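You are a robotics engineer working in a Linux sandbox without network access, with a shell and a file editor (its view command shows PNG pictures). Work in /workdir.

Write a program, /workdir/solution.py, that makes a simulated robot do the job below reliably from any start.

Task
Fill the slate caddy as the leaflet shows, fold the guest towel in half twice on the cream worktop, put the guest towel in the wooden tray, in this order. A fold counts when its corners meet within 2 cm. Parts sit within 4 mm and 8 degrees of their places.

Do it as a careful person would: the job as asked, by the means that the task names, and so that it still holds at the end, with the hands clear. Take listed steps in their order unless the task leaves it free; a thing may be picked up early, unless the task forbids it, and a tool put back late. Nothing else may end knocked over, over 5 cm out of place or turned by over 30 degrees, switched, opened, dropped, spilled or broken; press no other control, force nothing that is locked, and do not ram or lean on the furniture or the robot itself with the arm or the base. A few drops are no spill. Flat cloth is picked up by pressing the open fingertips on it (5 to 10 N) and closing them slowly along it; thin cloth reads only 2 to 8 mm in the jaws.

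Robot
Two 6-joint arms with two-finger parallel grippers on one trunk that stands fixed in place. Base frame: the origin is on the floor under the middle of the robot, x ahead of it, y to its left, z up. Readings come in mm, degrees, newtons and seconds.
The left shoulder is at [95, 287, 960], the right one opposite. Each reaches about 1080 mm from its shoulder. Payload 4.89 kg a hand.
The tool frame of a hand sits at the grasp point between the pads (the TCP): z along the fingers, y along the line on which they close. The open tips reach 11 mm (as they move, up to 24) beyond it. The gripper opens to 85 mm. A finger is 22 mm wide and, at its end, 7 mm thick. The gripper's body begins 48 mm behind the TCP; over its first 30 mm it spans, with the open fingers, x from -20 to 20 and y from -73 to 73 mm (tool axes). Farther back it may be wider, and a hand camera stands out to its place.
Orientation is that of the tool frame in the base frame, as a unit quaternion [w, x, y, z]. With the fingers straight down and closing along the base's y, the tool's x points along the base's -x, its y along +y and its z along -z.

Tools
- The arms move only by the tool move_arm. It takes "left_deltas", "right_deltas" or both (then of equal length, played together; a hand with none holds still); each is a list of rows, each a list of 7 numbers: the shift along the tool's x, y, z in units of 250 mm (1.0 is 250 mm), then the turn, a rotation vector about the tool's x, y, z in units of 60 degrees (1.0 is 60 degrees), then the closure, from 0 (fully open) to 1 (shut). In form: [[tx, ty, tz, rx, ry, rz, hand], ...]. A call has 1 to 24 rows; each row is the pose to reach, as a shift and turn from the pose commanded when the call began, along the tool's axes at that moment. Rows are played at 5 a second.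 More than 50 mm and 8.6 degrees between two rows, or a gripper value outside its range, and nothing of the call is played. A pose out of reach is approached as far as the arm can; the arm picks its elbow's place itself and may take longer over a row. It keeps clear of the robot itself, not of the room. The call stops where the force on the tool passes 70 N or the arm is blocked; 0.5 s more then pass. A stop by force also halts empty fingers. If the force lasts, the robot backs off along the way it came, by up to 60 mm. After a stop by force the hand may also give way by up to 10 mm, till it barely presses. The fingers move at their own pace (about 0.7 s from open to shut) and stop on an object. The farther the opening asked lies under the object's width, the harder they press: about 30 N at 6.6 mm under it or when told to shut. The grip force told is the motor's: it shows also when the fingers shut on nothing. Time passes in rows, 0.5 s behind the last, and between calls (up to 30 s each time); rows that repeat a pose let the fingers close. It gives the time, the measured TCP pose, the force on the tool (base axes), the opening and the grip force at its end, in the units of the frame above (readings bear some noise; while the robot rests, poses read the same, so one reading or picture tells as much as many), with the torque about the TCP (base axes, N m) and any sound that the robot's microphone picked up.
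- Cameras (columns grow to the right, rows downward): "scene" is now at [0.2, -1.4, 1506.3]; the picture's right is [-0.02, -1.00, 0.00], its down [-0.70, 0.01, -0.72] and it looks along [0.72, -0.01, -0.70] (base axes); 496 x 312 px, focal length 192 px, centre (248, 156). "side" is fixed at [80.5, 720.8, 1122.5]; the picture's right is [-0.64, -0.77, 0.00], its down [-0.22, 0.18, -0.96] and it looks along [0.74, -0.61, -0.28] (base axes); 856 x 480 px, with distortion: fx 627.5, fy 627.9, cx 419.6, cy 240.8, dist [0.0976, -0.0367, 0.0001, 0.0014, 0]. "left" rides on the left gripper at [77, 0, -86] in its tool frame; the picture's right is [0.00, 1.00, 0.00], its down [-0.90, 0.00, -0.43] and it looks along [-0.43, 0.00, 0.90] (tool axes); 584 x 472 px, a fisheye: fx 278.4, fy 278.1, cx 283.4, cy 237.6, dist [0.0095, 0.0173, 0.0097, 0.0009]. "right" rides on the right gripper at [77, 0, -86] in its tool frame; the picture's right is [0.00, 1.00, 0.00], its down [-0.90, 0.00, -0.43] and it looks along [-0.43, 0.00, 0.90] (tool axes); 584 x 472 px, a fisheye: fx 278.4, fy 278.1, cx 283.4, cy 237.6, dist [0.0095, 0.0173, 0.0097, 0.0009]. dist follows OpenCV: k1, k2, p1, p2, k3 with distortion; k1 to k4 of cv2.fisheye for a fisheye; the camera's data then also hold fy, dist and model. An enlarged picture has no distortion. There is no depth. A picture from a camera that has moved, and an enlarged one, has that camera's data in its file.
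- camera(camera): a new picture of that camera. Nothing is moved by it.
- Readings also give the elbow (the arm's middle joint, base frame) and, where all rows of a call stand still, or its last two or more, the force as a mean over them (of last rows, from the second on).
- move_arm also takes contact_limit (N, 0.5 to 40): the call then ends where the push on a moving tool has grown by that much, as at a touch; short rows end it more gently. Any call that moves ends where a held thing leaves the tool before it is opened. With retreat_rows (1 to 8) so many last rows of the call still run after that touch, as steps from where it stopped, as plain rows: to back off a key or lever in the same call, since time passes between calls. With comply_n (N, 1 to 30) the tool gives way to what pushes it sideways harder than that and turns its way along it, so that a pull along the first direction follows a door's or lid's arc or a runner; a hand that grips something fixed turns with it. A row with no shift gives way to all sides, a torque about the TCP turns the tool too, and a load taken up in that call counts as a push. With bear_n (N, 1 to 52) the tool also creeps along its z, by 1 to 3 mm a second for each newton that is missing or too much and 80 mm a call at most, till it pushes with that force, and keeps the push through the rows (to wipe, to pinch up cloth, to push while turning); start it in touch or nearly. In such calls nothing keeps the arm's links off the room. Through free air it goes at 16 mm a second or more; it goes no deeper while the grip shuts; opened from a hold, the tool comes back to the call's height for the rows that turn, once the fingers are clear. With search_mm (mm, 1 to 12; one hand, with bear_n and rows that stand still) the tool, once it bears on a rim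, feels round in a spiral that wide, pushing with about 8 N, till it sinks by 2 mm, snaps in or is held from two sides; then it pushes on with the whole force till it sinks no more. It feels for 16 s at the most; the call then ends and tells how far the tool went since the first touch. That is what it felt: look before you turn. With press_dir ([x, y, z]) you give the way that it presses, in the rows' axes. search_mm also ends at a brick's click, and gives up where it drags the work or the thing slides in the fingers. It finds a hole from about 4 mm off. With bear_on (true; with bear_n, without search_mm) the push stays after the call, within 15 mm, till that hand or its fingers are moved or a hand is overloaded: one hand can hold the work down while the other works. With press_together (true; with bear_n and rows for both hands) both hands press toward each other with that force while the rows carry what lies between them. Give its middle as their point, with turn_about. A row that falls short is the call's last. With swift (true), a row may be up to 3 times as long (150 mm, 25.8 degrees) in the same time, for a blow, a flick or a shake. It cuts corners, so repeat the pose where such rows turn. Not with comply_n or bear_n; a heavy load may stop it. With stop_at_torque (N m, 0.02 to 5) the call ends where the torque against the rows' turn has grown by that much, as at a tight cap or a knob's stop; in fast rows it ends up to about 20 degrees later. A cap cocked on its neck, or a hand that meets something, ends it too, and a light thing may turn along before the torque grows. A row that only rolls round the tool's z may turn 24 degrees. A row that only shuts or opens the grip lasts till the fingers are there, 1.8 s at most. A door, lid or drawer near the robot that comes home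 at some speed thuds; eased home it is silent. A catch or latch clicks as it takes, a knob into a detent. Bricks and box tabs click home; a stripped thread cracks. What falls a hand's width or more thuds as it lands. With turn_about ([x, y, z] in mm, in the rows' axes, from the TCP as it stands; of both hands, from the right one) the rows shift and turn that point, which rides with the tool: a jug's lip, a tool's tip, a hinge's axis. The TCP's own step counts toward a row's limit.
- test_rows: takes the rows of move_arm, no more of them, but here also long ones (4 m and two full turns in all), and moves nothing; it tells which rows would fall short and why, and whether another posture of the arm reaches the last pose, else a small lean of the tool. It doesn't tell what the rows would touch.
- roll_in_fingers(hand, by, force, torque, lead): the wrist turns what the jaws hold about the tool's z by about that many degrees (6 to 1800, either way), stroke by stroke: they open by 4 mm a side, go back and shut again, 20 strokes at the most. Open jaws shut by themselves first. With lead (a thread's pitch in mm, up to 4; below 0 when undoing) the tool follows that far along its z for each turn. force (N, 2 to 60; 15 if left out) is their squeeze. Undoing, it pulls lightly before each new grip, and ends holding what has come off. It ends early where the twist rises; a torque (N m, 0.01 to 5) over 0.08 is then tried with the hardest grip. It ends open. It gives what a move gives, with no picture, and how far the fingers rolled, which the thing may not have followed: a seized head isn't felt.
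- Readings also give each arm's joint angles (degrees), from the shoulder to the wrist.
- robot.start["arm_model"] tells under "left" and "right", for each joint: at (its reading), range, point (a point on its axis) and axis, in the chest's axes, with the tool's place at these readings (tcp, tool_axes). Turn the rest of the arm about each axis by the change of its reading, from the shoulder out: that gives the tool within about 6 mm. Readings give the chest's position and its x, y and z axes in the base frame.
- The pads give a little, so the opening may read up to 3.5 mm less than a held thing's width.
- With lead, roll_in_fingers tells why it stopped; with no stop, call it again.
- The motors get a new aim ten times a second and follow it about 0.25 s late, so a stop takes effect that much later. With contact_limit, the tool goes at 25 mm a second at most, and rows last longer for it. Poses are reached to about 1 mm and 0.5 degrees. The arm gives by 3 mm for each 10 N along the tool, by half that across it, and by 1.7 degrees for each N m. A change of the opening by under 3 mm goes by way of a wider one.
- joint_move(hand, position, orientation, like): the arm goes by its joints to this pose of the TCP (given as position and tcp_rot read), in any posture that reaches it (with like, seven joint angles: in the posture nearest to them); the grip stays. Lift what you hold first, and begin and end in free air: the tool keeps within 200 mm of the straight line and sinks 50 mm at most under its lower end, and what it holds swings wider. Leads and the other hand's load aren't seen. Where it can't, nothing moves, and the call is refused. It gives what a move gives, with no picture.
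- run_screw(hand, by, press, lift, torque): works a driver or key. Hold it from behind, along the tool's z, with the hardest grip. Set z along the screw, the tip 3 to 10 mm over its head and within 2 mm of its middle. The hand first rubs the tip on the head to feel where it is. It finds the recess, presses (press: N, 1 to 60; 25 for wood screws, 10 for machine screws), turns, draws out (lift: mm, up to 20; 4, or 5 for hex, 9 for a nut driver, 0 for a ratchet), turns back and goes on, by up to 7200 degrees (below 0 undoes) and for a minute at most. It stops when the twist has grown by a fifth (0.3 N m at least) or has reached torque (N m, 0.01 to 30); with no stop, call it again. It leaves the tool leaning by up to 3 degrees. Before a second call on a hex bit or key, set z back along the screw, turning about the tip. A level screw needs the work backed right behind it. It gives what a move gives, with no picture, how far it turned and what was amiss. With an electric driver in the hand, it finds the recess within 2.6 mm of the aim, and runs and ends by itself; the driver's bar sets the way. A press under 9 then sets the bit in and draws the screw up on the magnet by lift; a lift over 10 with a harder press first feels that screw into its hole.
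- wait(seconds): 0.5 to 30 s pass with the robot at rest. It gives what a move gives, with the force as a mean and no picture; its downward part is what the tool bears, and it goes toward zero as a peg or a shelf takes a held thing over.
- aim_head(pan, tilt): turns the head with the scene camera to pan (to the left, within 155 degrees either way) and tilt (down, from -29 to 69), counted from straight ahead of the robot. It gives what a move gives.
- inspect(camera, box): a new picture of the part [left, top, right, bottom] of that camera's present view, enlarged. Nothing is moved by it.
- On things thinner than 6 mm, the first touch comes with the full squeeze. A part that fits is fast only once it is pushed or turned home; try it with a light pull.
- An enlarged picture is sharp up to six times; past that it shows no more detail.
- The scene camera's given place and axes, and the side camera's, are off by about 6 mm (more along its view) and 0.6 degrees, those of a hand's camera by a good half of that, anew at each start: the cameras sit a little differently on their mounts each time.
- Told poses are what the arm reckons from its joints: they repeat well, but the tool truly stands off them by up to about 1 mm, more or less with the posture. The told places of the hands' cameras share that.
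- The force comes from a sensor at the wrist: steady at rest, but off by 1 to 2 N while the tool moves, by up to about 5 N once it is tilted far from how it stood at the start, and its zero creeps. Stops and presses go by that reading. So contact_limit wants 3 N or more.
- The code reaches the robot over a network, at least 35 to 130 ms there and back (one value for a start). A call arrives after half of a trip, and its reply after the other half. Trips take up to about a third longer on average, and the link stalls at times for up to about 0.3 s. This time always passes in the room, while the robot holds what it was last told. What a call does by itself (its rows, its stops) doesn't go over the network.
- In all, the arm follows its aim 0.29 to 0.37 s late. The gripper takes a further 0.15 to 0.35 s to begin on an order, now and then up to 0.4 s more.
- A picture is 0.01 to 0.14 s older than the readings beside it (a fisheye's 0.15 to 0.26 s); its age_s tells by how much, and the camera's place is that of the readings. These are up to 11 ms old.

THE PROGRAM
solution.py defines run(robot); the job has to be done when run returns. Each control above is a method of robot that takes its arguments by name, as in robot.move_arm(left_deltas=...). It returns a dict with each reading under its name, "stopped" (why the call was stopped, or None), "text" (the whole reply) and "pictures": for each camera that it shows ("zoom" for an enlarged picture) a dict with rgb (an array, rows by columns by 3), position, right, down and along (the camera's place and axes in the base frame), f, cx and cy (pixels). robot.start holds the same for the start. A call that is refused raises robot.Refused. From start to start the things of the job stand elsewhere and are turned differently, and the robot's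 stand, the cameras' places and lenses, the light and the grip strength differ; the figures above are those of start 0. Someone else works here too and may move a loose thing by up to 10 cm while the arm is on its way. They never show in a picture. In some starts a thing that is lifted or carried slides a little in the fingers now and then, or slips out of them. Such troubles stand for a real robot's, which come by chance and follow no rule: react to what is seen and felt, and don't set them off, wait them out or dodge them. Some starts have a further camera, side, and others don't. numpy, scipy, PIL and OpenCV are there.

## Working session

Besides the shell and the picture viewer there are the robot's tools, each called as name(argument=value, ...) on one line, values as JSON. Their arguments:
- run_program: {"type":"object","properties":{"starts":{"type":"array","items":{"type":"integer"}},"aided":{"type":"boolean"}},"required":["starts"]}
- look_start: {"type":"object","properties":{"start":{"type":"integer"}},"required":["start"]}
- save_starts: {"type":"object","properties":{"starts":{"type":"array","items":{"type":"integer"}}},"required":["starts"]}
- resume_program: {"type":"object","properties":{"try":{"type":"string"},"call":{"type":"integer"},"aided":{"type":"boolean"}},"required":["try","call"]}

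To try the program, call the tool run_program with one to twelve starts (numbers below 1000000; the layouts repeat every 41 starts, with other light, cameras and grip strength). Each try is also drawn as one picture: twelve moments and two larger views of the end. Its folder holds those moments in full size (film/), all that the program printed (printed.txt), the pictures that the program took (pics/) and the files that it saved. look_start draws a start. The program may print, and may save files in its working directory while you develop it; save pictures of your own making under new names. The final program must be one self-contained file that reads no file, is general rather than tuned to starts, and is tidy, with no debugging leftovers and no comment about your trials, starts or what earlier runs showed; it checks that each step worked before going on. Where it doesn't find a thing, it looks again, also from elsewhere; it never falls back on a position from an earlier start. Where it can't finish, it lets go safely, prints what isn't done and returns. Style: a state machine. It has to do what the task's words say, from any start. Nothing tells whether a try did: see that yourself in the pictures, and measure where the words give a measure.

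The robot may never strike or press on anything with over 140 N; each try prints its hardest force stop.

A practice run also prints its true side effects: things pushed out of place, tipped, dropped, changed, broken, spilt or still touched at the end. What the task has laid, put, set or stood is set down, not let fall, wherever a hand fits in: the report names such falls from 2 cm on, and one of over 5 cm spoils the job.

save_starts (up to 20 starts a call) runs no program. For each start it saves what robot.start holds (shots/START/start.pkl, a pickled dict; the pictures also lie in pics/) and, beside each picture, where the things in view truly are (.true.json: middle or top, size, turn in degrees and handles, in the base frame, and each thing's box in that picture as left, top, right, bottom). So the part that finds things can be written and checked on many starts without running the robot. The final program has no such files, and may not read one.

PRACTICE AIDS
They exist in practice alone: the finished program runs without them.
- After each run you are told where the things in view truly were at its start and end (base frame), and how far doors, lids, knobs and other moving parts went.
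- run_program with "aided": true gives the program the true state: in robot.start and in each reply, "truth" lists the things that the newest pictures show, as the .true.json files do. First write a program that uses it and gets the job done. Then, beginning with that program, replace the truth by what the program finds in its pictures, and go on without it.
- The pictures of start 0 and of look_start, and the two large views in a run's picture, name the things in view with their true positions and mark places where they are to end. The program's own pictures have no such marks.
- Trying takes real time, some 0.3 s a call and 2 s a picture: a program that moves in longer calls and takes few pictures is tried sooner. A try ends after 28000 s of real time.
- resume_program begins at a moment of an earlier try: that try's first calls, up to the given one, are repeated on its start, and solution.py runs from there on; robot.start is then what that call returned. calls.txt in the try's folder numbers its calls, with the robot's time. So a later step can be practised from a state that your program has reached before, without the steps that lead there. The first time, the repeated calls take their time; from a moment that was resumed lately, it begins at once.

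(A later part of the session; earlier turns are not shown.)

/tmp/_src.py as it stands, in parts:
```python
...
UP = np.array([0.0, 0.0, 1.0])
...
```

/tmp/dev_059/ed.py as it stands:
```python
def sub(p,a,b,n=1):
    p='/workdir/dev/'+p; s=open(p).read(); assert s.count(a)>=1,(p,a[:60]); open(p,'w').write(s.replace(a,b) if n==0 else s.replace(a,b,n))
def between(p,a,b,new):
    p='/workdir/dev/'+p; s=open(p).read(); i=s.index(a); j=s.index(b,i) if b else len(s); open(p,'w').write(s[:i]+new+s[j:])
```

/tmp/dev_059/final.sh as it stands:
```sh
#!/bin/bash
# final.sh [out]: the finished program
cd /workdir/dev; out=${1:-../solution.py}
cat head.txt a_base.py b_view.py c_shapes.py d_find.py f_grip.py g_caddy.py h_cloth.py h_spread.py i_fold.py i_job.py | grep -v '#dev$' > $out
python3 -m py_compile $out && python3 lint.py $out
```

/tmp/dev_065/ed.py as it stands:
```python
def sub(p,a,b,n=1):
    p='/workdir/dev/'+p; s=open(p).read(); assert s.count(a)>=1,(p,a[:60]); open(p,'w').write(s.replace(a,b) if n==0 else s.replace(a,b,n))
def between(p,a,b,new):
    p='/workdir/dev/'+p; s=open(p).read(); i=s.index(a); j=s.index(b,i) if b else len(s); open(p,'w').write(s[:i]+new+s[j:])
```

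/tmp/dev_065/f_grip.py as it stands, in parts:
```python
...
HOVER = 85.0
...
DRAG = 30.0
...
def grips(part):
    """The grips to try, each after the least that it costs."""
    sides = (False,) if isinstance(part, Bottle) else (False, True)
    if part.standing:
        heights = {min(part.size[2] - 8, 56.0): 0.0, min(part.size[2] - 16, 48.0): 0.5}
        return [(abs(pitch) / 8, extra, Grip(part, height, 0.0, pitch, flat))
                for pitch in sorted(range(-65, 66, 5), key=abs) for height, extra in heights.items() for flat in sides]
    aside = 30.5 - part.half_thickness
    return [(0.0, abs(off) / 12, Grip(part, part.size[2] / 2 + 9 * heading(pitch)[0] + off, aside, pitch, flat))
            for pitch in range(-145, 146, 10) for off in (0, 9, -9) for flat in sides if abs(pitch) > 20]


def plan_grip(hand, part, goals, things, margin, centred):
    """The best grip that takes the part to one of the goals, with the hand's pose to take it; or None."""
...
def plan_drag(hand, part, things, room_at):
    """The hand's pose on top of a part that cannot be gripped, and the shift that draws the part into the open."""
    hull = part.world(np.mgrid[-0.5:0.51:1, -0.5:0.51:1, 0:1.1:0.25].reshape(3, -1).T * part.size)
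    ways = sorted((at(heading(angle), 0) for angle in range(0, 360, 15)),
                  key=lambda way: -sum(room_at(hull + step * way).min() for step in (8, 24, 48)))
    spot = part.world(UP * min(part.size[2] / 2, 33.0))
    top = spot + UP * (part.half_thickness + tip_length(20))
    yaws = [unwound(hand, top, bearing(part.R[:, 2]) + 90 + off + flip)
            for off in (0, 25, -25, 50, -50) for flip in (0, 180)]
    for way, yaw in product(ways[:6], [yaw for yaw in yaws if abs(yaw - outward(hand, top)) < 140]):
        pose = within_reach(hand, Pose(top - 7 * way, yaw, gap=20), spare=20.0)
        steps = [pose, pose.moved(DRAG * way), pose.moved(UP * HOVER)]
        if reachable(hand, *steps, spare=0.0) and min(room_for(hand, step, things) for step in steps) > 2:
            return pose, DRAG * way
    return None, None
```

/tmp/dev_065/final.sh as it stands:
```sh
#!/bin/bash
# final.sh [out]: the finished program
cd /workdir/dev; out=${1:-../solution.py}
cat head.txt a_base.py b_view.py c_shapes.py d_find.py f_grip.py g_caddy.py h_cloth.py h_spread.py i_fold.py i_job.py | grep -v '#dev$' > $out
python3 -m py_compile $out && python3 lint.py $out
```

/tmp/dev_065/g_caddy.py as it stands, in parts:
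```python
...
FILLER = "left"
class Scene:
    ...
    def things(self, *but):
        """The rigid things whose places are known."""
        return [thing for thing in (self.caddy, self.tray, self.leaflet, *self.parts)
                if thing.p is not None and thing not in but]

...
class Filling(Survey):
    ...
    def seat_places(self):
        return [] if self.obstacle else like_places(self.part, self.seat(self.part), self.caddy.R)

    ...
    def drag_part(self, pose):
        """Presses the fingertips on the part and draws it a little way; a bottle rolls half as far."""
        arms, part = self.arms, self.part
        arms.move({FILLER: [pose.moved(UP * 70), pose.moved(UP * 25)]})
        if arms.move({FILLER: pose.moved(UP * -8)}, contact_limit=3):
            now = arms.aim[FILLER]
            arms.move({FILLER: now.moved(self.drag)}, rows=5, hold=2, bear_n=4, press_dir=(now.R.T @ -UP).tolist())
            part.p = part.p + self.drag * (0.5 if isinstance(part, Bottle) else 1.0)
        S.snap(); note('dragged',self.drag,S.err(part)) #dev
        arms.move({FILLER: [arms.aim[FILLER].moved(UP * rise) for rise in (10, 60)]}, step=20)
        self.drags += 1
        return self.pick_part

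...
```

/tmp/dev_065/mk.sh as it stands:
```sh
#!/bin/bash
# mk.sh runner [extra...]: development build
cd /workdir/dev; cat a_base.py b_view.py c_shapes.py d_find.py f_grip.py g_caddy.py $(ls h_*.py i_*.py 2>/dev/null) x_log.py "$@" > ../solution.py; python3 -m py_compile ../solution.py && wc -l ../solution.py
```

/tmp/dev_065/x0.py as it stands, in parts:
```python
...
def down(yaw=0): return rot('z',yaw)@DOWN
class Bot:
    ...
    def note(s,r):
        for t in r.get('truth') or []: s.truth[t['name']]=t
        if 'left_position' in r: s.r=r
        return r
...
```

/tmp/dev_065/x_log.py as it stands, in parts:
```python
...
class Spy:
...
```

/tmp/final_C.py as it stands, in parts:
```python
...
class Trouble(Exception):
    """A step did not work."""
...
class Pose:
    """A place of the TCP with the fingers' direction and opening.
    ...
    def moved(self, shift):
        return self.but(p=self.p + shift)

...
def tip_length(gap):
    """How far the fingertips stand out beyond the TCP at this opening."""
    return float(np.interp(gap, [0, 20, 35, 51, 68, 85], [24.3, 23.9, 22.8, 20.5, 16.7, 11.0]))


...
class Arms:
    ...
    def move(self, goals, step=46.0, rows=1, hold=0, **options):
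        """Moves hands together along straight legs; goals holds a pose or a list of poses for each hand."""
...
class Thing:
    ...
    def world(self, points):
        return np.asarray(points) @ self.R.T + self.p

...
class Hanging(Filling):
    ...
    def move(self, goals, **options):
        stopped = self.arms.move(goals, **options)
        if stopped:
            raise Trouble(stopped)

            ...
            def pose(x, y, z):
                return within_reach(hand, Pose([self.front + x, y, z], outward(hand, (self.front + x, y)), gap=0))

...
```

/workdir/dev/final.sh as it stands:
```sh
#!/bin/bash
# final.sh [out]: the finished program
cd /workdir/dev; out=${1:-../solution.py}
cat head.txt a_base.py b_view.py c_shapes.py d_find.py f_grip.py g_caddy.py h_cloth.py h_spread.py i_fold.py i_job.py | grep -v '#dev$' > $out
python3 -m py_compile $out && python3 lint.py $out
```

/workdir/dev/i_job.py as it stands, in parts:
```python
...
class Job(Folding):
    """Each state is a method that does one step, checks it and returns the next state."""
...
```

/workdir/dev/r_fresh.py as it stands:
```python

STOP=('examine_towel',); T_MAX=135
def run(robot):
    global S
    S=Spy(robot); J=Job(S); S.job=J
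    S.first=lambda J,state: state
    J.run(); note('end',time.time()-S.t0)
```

```bash
cd /workdir; sed -n '/STATE pick_part/,$p' runs/074_start146/log.txt | cut -c1-230 | head -40; sed -n '/def plan(self)/,/return pose/p' dev/g_caddy.py
```

```text
[23 82s] STATE pick_part
[23 82s] plan dental kit grip lean [0.00 0.00] yaw 74.5
[25 91s] hover 0.99 e[-0.33 0.93 0.50] y-0.1
[25 91s] via spot False
[25 91s] via spot False
[25 91s] plan dental kit drag lean [0.00 0.00] yaw 65.0
[27 96s] hover 0.97 e[0.23 1.10 0.50] y-0.5
[27 96s] via spot False
[27 96s] via spot False
[27 96s] plan dental kit drag lean [0.00 0.00] yaw 65.0
[28 99s]   STOP stopped in row 2 (left hand): the force on the tool passed its limit at 70 N (the readings are from after the stop); the commanded pose is now the measured one
[31 103s] dragged [7.76 29.0 0.00] e[2.99 15.1 -3.50] y-1.5 TILT20
[32 104s] STATE pick_part
[32 104s] plan dental kit grip lean [0.00 0.00] yaw 5.48
[34 108s] hover 0.97 e[-0.16 0.72 0.50] y1.3
[34 108s] via spot False
[34 108s] via spot False
[34 108s] plan dental kit drag lean [0.00 0.00] yaw 65.0
[36 113s] hover 0.98 e[-0.61 0.90 0.50] y0.2
[36 113s] via spot False
[36 113s] via spot False
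[36 113s] plan dental kit drag lean [0.00 0.00] yaw 65.0
[37 116s]   STOP stopped in row 2 (left hand): the force on the tool passed its limit at 70 N (the readings are from after the stop); the commanded pose is now the measured one
[40 119s] dragged [7.76 29.0 0.00] e[4.15 18.9 -2.50] y-0.8 TILT15
[41 121s] STATE pick_part
[41 121s] plan dental kit grip lean [0.00 0.00] yaw 3.16
[43 124s] hover 0.97 e[-0.42 0.58 0.50] y1.7
[43 124s] via spot False
[43 124s] via spot False
[43 124s] plan dental kit drag lean [0.00 0.00] yaw 65.0
[45 130s] hover 0.96 e[-0.61 0.91 0.50] y-0.1
[45 130s] via spot False
[45 130s] via spot False
[45 130s] plan dental kit drag lean [0.00 0.00] yaw 65.0
[49 136s] dragged [7.76 29.0 0.00] e[3.15 14.9 -2.50] y-2.1 TILT20
[50 138s] STATE pick_part
[50 138s] end 125.4
    def plan(self):
        """Chooses a grip that takes the part to its seat or to a spare place, else a drag. Returns the hand's pose."""
        part, others = self.part, self.things(self.part)
        plan = plan_grip(FILLER, part, self.seat_places(), others, self.margin, centred=True)
        for goals in () if plan else self.spare_places():
            plan = plan or plan_grip(FILLER, part, goals, others, self.margin, centred=False)
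            note('via spot',bool(plan)) #dev
        self.grip, pose = plan or (None, None)
        loose = [other for other in others
                 if other in self.parts and other not in self.seated and other.room(part.middle) < 110]
        if self.grip is None and (self.drags < 3 or not loose):
            pose, self.drag = plan_drag(FILLER, part, others, self.room_at)
        if pose is None:
            self.drags = 0
            self.obstacle = None if self.obstacle else min(loose, key=lambda other: other.room(part.middle), default=None)
            raise Trouble(f"there is no way to take the {part.name}")
        note('plan',part.name,'grip' if self.grip else 'drag','lean',pose.lean,'yaw',pose.yaw) #dev
        return pose
```

```bash
cd /workdir; cp -r dev /tmp/dev_072; cd dev; python3 - <<'E'
from ed import *
sub('f_grip.py','''    spot = part.world(UP * min(part.size[2] / 2, 33.0))
    top = spot + UP * (part.half_thickness + tip_length(20))
''','''    if part.standing:
        gap, top = 4, part.world(UP * part.size[2])
    else:
        gap, top = 20, part.world(UP * min(part.size[2] / 2, 33.0)) + UP * part.half_thickness
''')
sub('f_grip.py','Pose(top - 7 * way, yaw, gap=20)','Pose(top + UP * tip_length(gap) - 7 * way, yaw, gap=gap)')
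sub('g_caddy.py','''        if self.grip is None and (self.drags < 3 or not loose):
''','''        if self.grip is None and not (loose and self.is_crowded_by(loose)):
''')
sub('g_caddy.py','''    def plan(self):
''','''    def is_crowded_by(self, loose):
        """Whether these parts have to make way: for a standing part if that frees a grip, else after three drags."""
        part, rest = self.part, self.things(self.part, *loose)
        return self.drags >= 3 or part.standing and plan_grip(FILLER, part, self.seat_places(), rest, self.margin, True)

    def plan(self):
''')
sub('g_caddy.py','''        arms.move({FILLER: [pose.moved(UP * 70), pose.moved(UP * 25)]})
        if arms.move({FILLER: pose.moved(UP * -8)}, contact_limit=3):''','''        arms.move({FILLER: pose.moved(UP * 70)})
        if arms.move({FILLER: pose.moved(UP * -8)}, step=26, contact_limit=3):''')
E
sed -n '/^def plan_drag/,$p' f_grip.py; cd ..; sed -i 's/T_MAX=135/T_MAX=200/' dev/r_fresh.py; dev/mk.sh r_fresh.py
```

```text
def plan_drag(hand, part, things, room_at):
    """The hand's pose on top of a part that cannot be gripped, and the shift that draws the part into the open."""
    hull = part.world(np.mgrid[-0.5:0.51:1, -0.5:0.51:1, 0:1.1:0.25].reshape(3, -1).T * part.size)
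    ways = sorted((at(heading(angle), 0) for angle in range(0, 360, 15)),
                  key=lambda way: -sum(room_at(hull + step * way).min() for step in (8, 24, 48)))
    if part.standing:
        gap, top = 4, part.world(UP * part.size[2])
    else:
        gap, top = 20, part.world(UP * min(part.size[2] / 2, 33.0)) + UP * part.half_thickness
    yaws = [unwound(hand, top, bearing(part.R[:, 2]) + 90 + off + flip)
            for off in (0, 25, -25, 50, -50) for flip in (0, 180)]
    for way, yaw in product(ways[:6], [yaw for yaw in yaws if abs(yaw - outward(hand, top)) < 140]):
        pose = within_reach(hand, Pose(top + UP * tip_length(gap) - 7 * way, yaw, gap=gap), spare=20.0)
        steps = [pose, pose.moved(DRAG * way), pose.moved(UP * HOVER)]
        if reachable(hand, *steps, spare=0.0) and min(room_for(hand, step, things) for step in steps) > 2:
            return pose, DRAG * way
    return None, None
2795 ../solution.py
```

resume_program(try="072_start146", call=34, aided=true)

```text
start 146: the program ran to its end; ended at 209 s after 100 calls; force stops 0; side effects: hk mini is still touched; picture: runs/075_start146/film.png
truly, at the start (base frame, mm): slate caddy middle [770.0, 345.0, 753.0], turned 91.0 degrees; mini shampoo middle [957.0, 486.0, 780.0], turned -174.0 degrees; mini conditioner middle [938.0, 590.0, 780.0], turned -63.0 degrees; mini lotion middle [883.0, 534.0, 780.0], turned -157.0 degrees; mini shower gel middle [786.0, 521.0, 780.0], turned 117.0 degrees; guest soap middle [662.0, 473.0, 770.0], turned 41.0 degrees; dental kit middle [710.0, 585.0, 782.0], turned 98.0 degrees; guest towel middle [825.0, 24.0, 761.0], its own corners [[857.0, 104.0, 743.0], [779.0, -6.0, 743.0], [766.0, -93.0, 748.0],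 [902.0, 72.0, 743.0]], 26% lying open; cream worktop top [955.0, 100.0, 740.0], turned -90.0 degrees; towel tray top [770.0, -235.0, 746.0], turned -90.0 degrees; wooden tray middle [770.0, -235.0, 751.0], turned -90.0 degrees
truly, at the end (base frame, mm): slate caddy middle [770.0, 346.0, 753.0], turned 91.0 degrees; mini shampoo middle [957.0, 486.0, 780.0], turned -174.0 degrees; mini conditioner middle [938.0, 590.0, 780.0], turned -63.0 degrees; mini lotion middle [883.0, 534.0, 780.0], turned -157.0 degrees; mini shower gel middle [785.0, 521.0, 865.0], turned 117.0 degrees; guest soap middle [706.0, 345.0, 776.0], turned 91.0 degrees; dental kit middle [660.0, 345.0, 788.0], turned 92.0 degrees; guest towel middle [825.0, 24.0, 761.0], its own corners [[857.0, 104.0, 743.0], [779.0, -6.0, 743.0], [766.0, -93.0, 748.0], [902.0, 72.0, 743.0]], 26% lying open; cream worktop top [955.0, 100.0, 740.0], turned -90.0 degrees; towel tray top [770.0, -235.0, 746.0], turned -90.0 degrees; leaflet middle [1130.0, 275.0, 873.0], turned -80.0 degrees
pick_part: there is no way to take the dental kit
```

```bash
cd /workdir/dev; python3 - <<'E'
from ed import *
sub('g_caddy.py','''            raise Trouble(f"there is no way to take the {part.name}")''','''            raise Trouble(f"there is no room to take the {part.name} as it is")''')
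E
cat > r_drag.py <<'E'

STOP=('examine_towel',); T_MAX=260
def run(robot):
    global S, plan_grip
    S=Spy(robot); J=Job(S); S.job=J
    S.first=lambda J,state: state
    real=plan_grip; done=[]
    def forced(hand,part,*a,**k):
        if part.name=='dental kit' and len(done)<3 and done.count(False)<1: return None
        return real(hand,part,*a,**k)
    plan_grip=forced
    drag=J.drag_part
    def counted(pose):
        done.append(bool(J.part.standing)); note('FORCED drag, standing',done); return drag(pose)
    J.drag_part=counted
    J.run(); note('end',time.time()-S.t0)
E
./mk.sh r_drag.py
```

```text
2804 ../solution.py
```

resume_program(try="072_start146", call=34, aided=true)

```text
start 146: the program ran to its end; ended at 272 s after 136 calls; force stops 0; side effects: none; picture: runs/076_start146/film.png
truly, at the start (base frame, mm): slate caddy middle [770.0, 345.0, 753.0], turned 91.0 degrees; mini shampoo middle [957.0, 486.0, 780.0], turned -174.0 degrees; mini conditioner middle [938.0, 590.0, 780.0], turned -63.0 degrees; mini lotion middle [883.0, 534.0, 780.0], turned -157.0 degrees; mini shower gel middle [786.0, 521.0, 780.0], turned 117.0 degrees; guest soap middle [662.0, 473.0, 770.0], turned 41.0 degrees; dental kit middle [710.0, 585.0, 782.0], turned 98.0 degrees; guest towel middle [825.0, 24.0, 761.0], its own corners [[857.0, 104.0, 743.0], [779.0, -6.0, 743.0], [766.0, -93.0, 748.0], [902.0, 72.0, 743.0]], 26% lying open; cream worktop top [955.0, 100.0, 740.0], turned -90.0 degrees; towel tray top [770.0, -235.0, 746.0], turned -90.0 degrees; wooden tray middle [770.0, -235.0, 751.0], turned -90.0 degrees
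truly, at the end (base frame, mm): slate caddy middle [771.0, 347.0, 753.0], turned 91.0 degrees; mini shampoo middle [957.0, 486.0, 780.0], turned -174.0 degrees; mini conditioner middle [938.0, 590.0, 780.0], turned -63.0 degrees; mini lotion middle [883.0, 534.0, 780.0], turned -157.0 degrees; mini shower gel middle [733.0, 529.0, 754.0], turned 56.0 degrees; guest soap middle [707.0, 345.0, 776.0], turned 92.0 degrees; dental kit middle [661.0, 345.0, 788.0], turned 91.0 degrees; guest towel middle [825.0, 24.0, 761.0], its own corners [[857.0, 104.0, 743.0], [779.0, -6.0, 743.0], [766.0, -93.0, 748.0], [902.0, 72.0, 743.0]], 26% lying open; cream worktop top [955.0, 100.0, 740.0], turned -90.0 degrees; towel tray top [770.0, -235.0, 746.0], turned -90.0 degrees
pick_part: there is no room to take the dental kit as it is
carry_part: stopped in row 8 (left hand): the held thing left the tool; the commanded pose is now the measured one
```

```bash
cd /workdir; sed -n '/STATE pick_part/,$p' runs/076_start146/log.txt | grep -v "via spot\|marks\|in hand\| caddy " | cut -c1-130 | head -60
```

```text
[23 82s] STATE pick_part
[23 82s] plan dental kit drag lean [0.00 0.00] yaw 90.0
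[25 90s] hover 1.00 e[0.21 1.04 0.50] y0.1
[25 90s] plan dental kit drag lean [0.00 0.00] yaw 90.0
[25 90s] FORCED drag, standing [True]
[29 98s] dragged [7.76 29.0 0.00] e[3.97 18.0 -2.50] y-0.9 TILT16
[30 99s] STATE pick_part
[30 99s] plan dental kit drag lean [0.00 0.00] yaw 90.0
[32 101s] hover 1.00 e[0.26 1.00 0.50] y-0.5
[32 101s] plan dental kit drag lean [0.00 0.00] yaw 90.0
[34 104s] hover 1.00 e[0.32 0.87 0.50] y-0.3
[34 104s] plan dental kit drag lean [0.00 0.00] yaw 90.0
[34 104s] FORCED drag, standing [True True]
[38 111s] dragged [7.76 29.0 0.00] e[5.08 18.8 -2.50] y-0.3 TILT15
[39 113s] STATE pick_part
[39 113s] plan dental kit drag lean [0.00 0.00] yaw 90.0
[41 115s] hover 1.00 e[0.10 1.01 0.50] y0.2
[41 115s] plan dental kit drag lean [0.00 0.00] yaw 90.0
[43 118s] hover 1.00 e[-0.05 1.05 0.50] y0.3
[43 118s] plan dental kit drag lean [0.00 0.00] yaw 90.0
[43 118s] FORCED drag, standing [True True True]
[47 125s] dragged [7.76 29.0 0.00] e[6.71 25.0 -1.50] y0.3 TILT7
[48 127s] STATE pick_part
[48 127s] plan dental kit grip lean [0.00 0.00] yaw 4.35
[50 131s] hover 0.92 e[-0.09 0.75 0.50] y0.5
[50 131s] EXC state = state()
  File "solution.py", line 1544, in pick_part
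    arms, pose = self.arms, self.hover()
                            ~~~~~~~~~~^^
  File "solution.py", line 1537, in hover
    pose = (self.grip and self.keep_plan(planned)) or self.plan()
                                                      ~~~~~~~~~^^
  File "solution.py", line 1514, in plan
    raise Trouble(f"there is no room to take the {part.name} as it is")
<run_path>.Trouble: there is no room to take the dental kit as it is

[50 131s] STATE recover
[50 131s] STATE recover_part
[51 135s] RECOVER 47.2 e[0.13 1.37 0.00] y1.0
[52 136s] STATE take_stock
[56 140s]  part dental kit 0.92 e[0.91 1.49 0.50] y-1.2
[56 140s]  part shower gel 0.94 e[0.33 2.32 0.00]
[56 140s]  part lotion 0.83 e[1.02 2.43 0.00]
[56 140s]  part conditioner 0.87 e[0.93 1.85 0.00]
[56 140s]  part shampoo 0.87 e[1.14 1.21 0.00]
[56 140s]  part soap 0.98 e[0.32 1.72 0.00] y1.0
[56 140s] STATE choose_part
[56 140s] STATE inspect_part
[60 149s] inspect 0.96 e[-0.35 1.16 0.00] y0.6 tilt 0.00 z 770.0
[60 149s] STATE pick_part
[60 149s] plan soap grip lean [0.00 0.00] yaw 41.6
[62 154s] hover 0.96 e[-0.42 1.16 0.00] y0.7
[65 160s] closed 24.0 [-0.20 0.20 0.40] off [-0.28 -0.16 0.20] e[-0.42 1.16 0.00] y0.7
[67 162s] STATE carry_part
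[67 162s] STATE set_part_down
[72 170s] set down [-0.64 0.41 0.08] e[0.32 0.46 0.08] y-0.6
[75 174s] STATE take_stock
[79 179s]  part dental kit 0.94 e[0.99 1.75 0.50] y-0.4
[79 179s]  part shower gel 0.95 e[0.31 2.30 0.00]
[79 179s]  part lotion 0.83 e[1.01 2.43 0.00]
```

```bash
cd /workdir/dev; python3 - <<'E'
from ed import *
sub('f_grip.py','''        gap, top = 4, part.world(UP * part.size[2])
    else:
        gap, top = 20, part.world(UP * min(part.size[2] / 2, 33.0)) + UP * part.half_thickness
''','''        gap, stroke_length, top = 4, 2 * DRAG, part.world(UP * part.size[2])
    else:
        gap, stroke_length, top = 20, DRAG, part.world(UP * min(part.size[2] / 2, 33.0)) + UP * part.half_thickness
''')
sub('f_grip.py','steps = [pose, pose.moved(DRAG * way), pose.moved(UP * HOVER)]','steps = [pose, pose.moved(stroke_length * way), pose.moved(UP * HOVER)]')
sub('f_grip.py','return pose, DRAG * way','return pose, stroke_length * way')
sub('g_caddy.py','draws it a little way; a bottle rolls half as far."""','draws it a little way; a bottle rolls, and one that stands lies down."""')
sub('g_caddy.py','''            part.p = part.p + self.drag * (0.5 if isinstance(part, Bottle) else 1.0)
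''','''            part.p = part.p + self.drag * (0.5 if isinstance(part, Bottle) else 1.0)
''')
E
sed -n '/def drag_part/,/return self.pick_part/p' g_caddy.py; sed -i 's/T_MAX=260/T_MAX=215/' r_drag.py; ./mk.sh r_drag.py
```

```text
    def drag_part(self, pose):
        """Presses the fingertips on the part and draws it a little way; a bottle rolls, and one that stands lies down."""
        arms, part = self.arms, self.part
        arms.move({FILLER: pose.moved(UP * 70)})
        if arms.move({FILLER: pose.moved(UP * -8)}, step=26, contact_limit=3):
            now = arms.aim[FILLER]
            arms.move({FILLER: now.moved(self.drag)}, rows=5, hold=2, bear_n=4, press_dir=(now.R.T @ -UP).tolist())
            part.p = part.p + self.drag * (0.5 if isinstance(part, Bottle) else 1.0)
        S.snap(); note('dragged',self.drag,S.err(part)) #dev
        arms.move({FILLER: [arms.aim[FILLER].moved(UP * rise) for rise in (10, 60)]}, step=20)
        self.drags += 1
        return self.pick_part
2804 ../solution.py
```

resume_program(try="072_start146", call=34, aided=true)

```text
start 146: the program ran to its end; ended at 217 s after 100 calls; force stops 0; side effects: none; picture: runs/077_start146/film.png
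truly, at the start (base frame, mm): slate caddy middle [770.0, 345.0, 753.0], turned 91.0 degrees; mini shampoo middle [957.0, 486.0, 780.0], turned -174.0 degrees; mini conditioner middle [938.0, 590.0, 780.0], turned -63.0 degrees; mini lotion middle [883.0, 534.0, 780.0], turned -157.0 degrees; mini shower gel middle [786.0, 521.0, 780.0], turned 117.0 degrees; guest soap middle [662.0, 473.0, 770.0], turned 41.0 degrees; dental kit middle [710.0, 585.0, 782.0], turned 98.0 degrees; guest towel middle [825.0, 24.0, 761.0], its own corners [[857.0, 104.0, 743.0], [779.0, -6.0, 743.0], [766.0, -93.0, 748.0], [902.0, 72.0, 743.0]], 26% lying open; cream worktop top [955.0, 100.0, 740.0], turned -90.0 degrees; towel tray top [770.0, -235.0, 746.0], turned -90.0 degrees; wooden tray middle [770.0, -235.0, 751.0], turned -90.0 degrees
truly, at the end (base frame, mm): slate caddy middle [772.0, 345.0, 753.0], turned 91.0 degrees; mini shampoo middle [957.0, 486.0, 780.0], turned -174.0 degrees; mini conditioner middle [938.0, 590.0, 780.0], turned -63.0 degrees; mini lotion middle [883.0, 534.0, 780.0], turned -157.0 degrees; mini shower gel middle [786.0, 521.0, 780.0], turned 117.0 degrees; guest soap middle [662.0, 473.0, 770.0], turned 41.0 degrees; dental kit middle [662.0, 343.0, 788.0], turned 90.0 degrees; guest towel middle [825.0, 24.0, 761.0], its own corners [[857.0, 104.0, 743.0], [779.0, -6.0, 743.0], [766.0, -93.0, 748.0], [902.0, 72.0, 743.0]], 26% lying open; cream worktop top [955.0, 100.0, 740.0], turned -90.0 degrees; towel tray top [770.0, -235.0, 746.0], turned -90.0 degrees
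carry_part: stopped in row 9 (left hand): the held thing left the tool; the commanded pose is now the measured one
```

```bash
cd /workdir; sed -n '/STATE pick_part/,$p' runs/077_start146/log.txt | grep -v "via spot\|marks\|in hand\| caddy \|  part [^d]" | cut -c1-120 | head -48
```

```text
[23 82s] STATE pick_part
[23 82s] plan dental kit drag lean [0.00 0.00] yaw 90.0
[25 90s] hover 1.00 e[0.28 1.10 0.50] y0.0
[25 90s] plan dental kit drag lean [0.00 0.00] yaw 90.0
[25 90s] FORCED drag, standing [True]
[29 98s] dragged [15.5 58.0 0.00] e[14.8 35.1 -2.50] y0.0 TILT31
[30 100s] STATE pick_part
[30 100s] plan dental kit drag lean [0.00 0.00] yaw 90.0
[32 102s] hover 0.99 e[0.04 1.21 0.00] y-15.5 TILT90 lying
[32 102s]    ink 5.23 1.06 -0.08
[32 102s] plan dental kit drag lean [0.00 0.00] yaw 1.96
[34 108s] hover 0.97 e[0.25 0.62 0.00] y-15.2 TILT90 lying
[34 108s]    ink 0.82 5.97 0.34
[34 108s] plan dental kit drag lean [0.00 0.00] yaw 2.17
[34 108s] FORCED drag, standing [True False]
[38 115s] dragged [0.00 30.0 0.00] e[-1.75 21.6 0.00] y74.8 TILT90 lying
[39 117s] STATE pick_part
[39 117s] plan dental kit grip lean [2.46 -65.0] yaw 92.2
[41 122s] hover 0.96 e[-0.52 2.08 0.00] y48.5 TILT90 lying
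[41 122s]    ink 3.22 2.88 -0.00
[43 125s] hover 0.99 e[-0.58 2.15 0.00] y48.7 TILT90 lying
[43 125s]    ink 3.92 2.71 -0.01
[46 131s] closed 17.6 [1.30 -2.50 -0.10] off [0.27 0.50 0.50] e[-0.58 2.15 0.00] y14.7 TILT90 lying
[48 133s] STATE carry_part
[48 133s] STATE set_part_down
[53 141s] set down [0.42 -0.11 1.83] e[-1.72 -0.09 1.33] y1.0
[56 145s] STATE take_stock
[60 149s]  part dental kit 0.98 e[0.37 2.19 0.50] y1.4
[60 149s] STATE choose_part
[60 149s] STATE pick_part
[60 149s] plan dental kit grip lean [0.00 0.00] yaw -58.6
[62 154s] hover 0.96 e[-0.49 0.85 0.50] y0.8
[65 161s] closed 29.5 [-0.30 0.10 0.30] off [0.19 0.15 0.00] e[-0.49 0.85 -0.50] y0.8
[67 162s] STATE carry_part
[68 165s]   STOP stopped in row 9 (left hand): the held thing left the tool; the commanded pose is now the measured one
[68 165s] EXC Traceback (most recent call last):
  File "solution.py", line 2660, in run
    state = state()
  File "solution.py", line 1598, in carry_part
    self.travel({FILLER: within_reach(FILLER, self.over_seat(100))})
    ~~~~~~~~~~~^^^^^^^^^^^^^^^^^^^^^^^^^^^^^^^^^^^^^^^^^^^^^^^^^^^^^
  File "solution.py", line 1273, in travel
    raise Trouble(stopped)
<run_path>.Trouble: stopped in row 9 (left hand): the held thing left the tool; the commanded pose is now the measured o

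[68 165s] STATE recover
[68 165s] STATE recover_part
[69 167s] RECOVER 0.00 e[19.5 80.9 0.50] y-14.2
```

```bash
cd /workdir; dev/final.sh /tmp/final_D.py; diff /tmp/final_C.py /tmp/final_D.py; cp /tmp/final_D.py solution.py; md5sum solution.py; grep -n "#" solution.py | grep -v "# ---" | cut -c1-140; grep -n "truth\|open(\|pickle\|S\.[a-z]*(\|note(" solution.py | grep -v "HOLES\|MOST_VISITS" | head
```

```text
UNUSED local find_top view 575
UNUSED local edges eye 692
UNUSED local edges eye 716
lines 2637 long []
1200,1201c1200,1203
<     spot = part.world(UP * min(part.size[2] / 2, 33.0))
<     top = spot + UP * (part.half_thickness + tip_length(20))
---
>     if part.standing:
>         gap, stroke_length, top = 4, 2 * DRAG, part.world(UP * part.size[2])
>     else:
>         gap, stroke_length, top = 20, DRAG, part.world(UP * min(part.size[2] / 2, 33.0)) + UP * part.half_thickness
1205,1206c1207,1208
<         pose = within_reach(hand, Pose(top - 7 * way, yaw, gap=20), spare=20.0)
<         steps = [pose, pose.moved(DRAG * way), pose.moved(UP * HOVER)]
---
>         pose = within_reach(hand, Pose(top + UP * tip_length(gap) - 7 * way, yaw, gap=gap), spare=20.0)
>         steps = [pose, pose.moved(stroke_length * way), pose.moved(UP * HOVER)]
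1208c1210
<             return pose, DRAG * way
---
>             return pose, stroke_length * way
1482a1485,1489
>     def is_crowded_by(self, loose):
>         """Whether these parts have to make way: for a standing part if that frees a grip, else after three drags."""
>         part, rest = self.part, self.things(self.part, *loose)
>         return self.drags >= 3 or part.standing and plan_grip(FILLER, part, self.seat_places(), rest, self.margin, True)
> 
1492c1499
<         if self.grip is None and (self.drags < 3 or not loose):
---
>         if self.grip is None and not (loose and self.is_crowded_by(loose)):
1497c1504
<             raise Trouble(f"there is no way to take the {part.name}")
---
>             raise Trouble(f"there is no room to take the {part.name} as it is")
1546c1553
<         """Presses the fingertips on the part and draws it a little way; a bottle rolls half as far."""
---
>         """Presses the fingertips on the part and draws it a little way; a bottle rolls, and one that stands lies down."""
1548,1549c1555,1556
<         arms.move({FILLER: [pose.moved(UP * 70), pose.moved(UP * 25)]})
<         if arms.move({FILLER: pose.moved(UP * -8)}, contact_limit=3):
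---
>         arms.move({FILLER: pose.moved(UP * 70)})
>         if arms.move({FILLER: pose.moved(UP * -8)}, step=26, contact_limit=3):
3126125a35f0f87181ad9626453fccea  solution.py
66:# Poses and kinematics
216:# Moving
301:# Cameras
306:# Each colour as log(red / green) and log(blue / green), less those of the worktop.
445:# Shapes, and fitting them to the edges in pictures
848:# Finding things
853:# The tilts, and the heights over the worktop, from which a part that may have fallen onto something is sought.
1079:# Choosing how to hold a part
1215:# States: surveying the worktop and filling the caddy
1758:# Seeing the towel
1921:# States: picking the towel up and taking its next corner in the air
2196:# States: laying the towel flat and taking it up by a short edge
2345:# States: folding the towel and putting it in the tray
2580:# The state machine
2583:# How often a state may be entered before the job is given up; 30 times if it is not listed.
```

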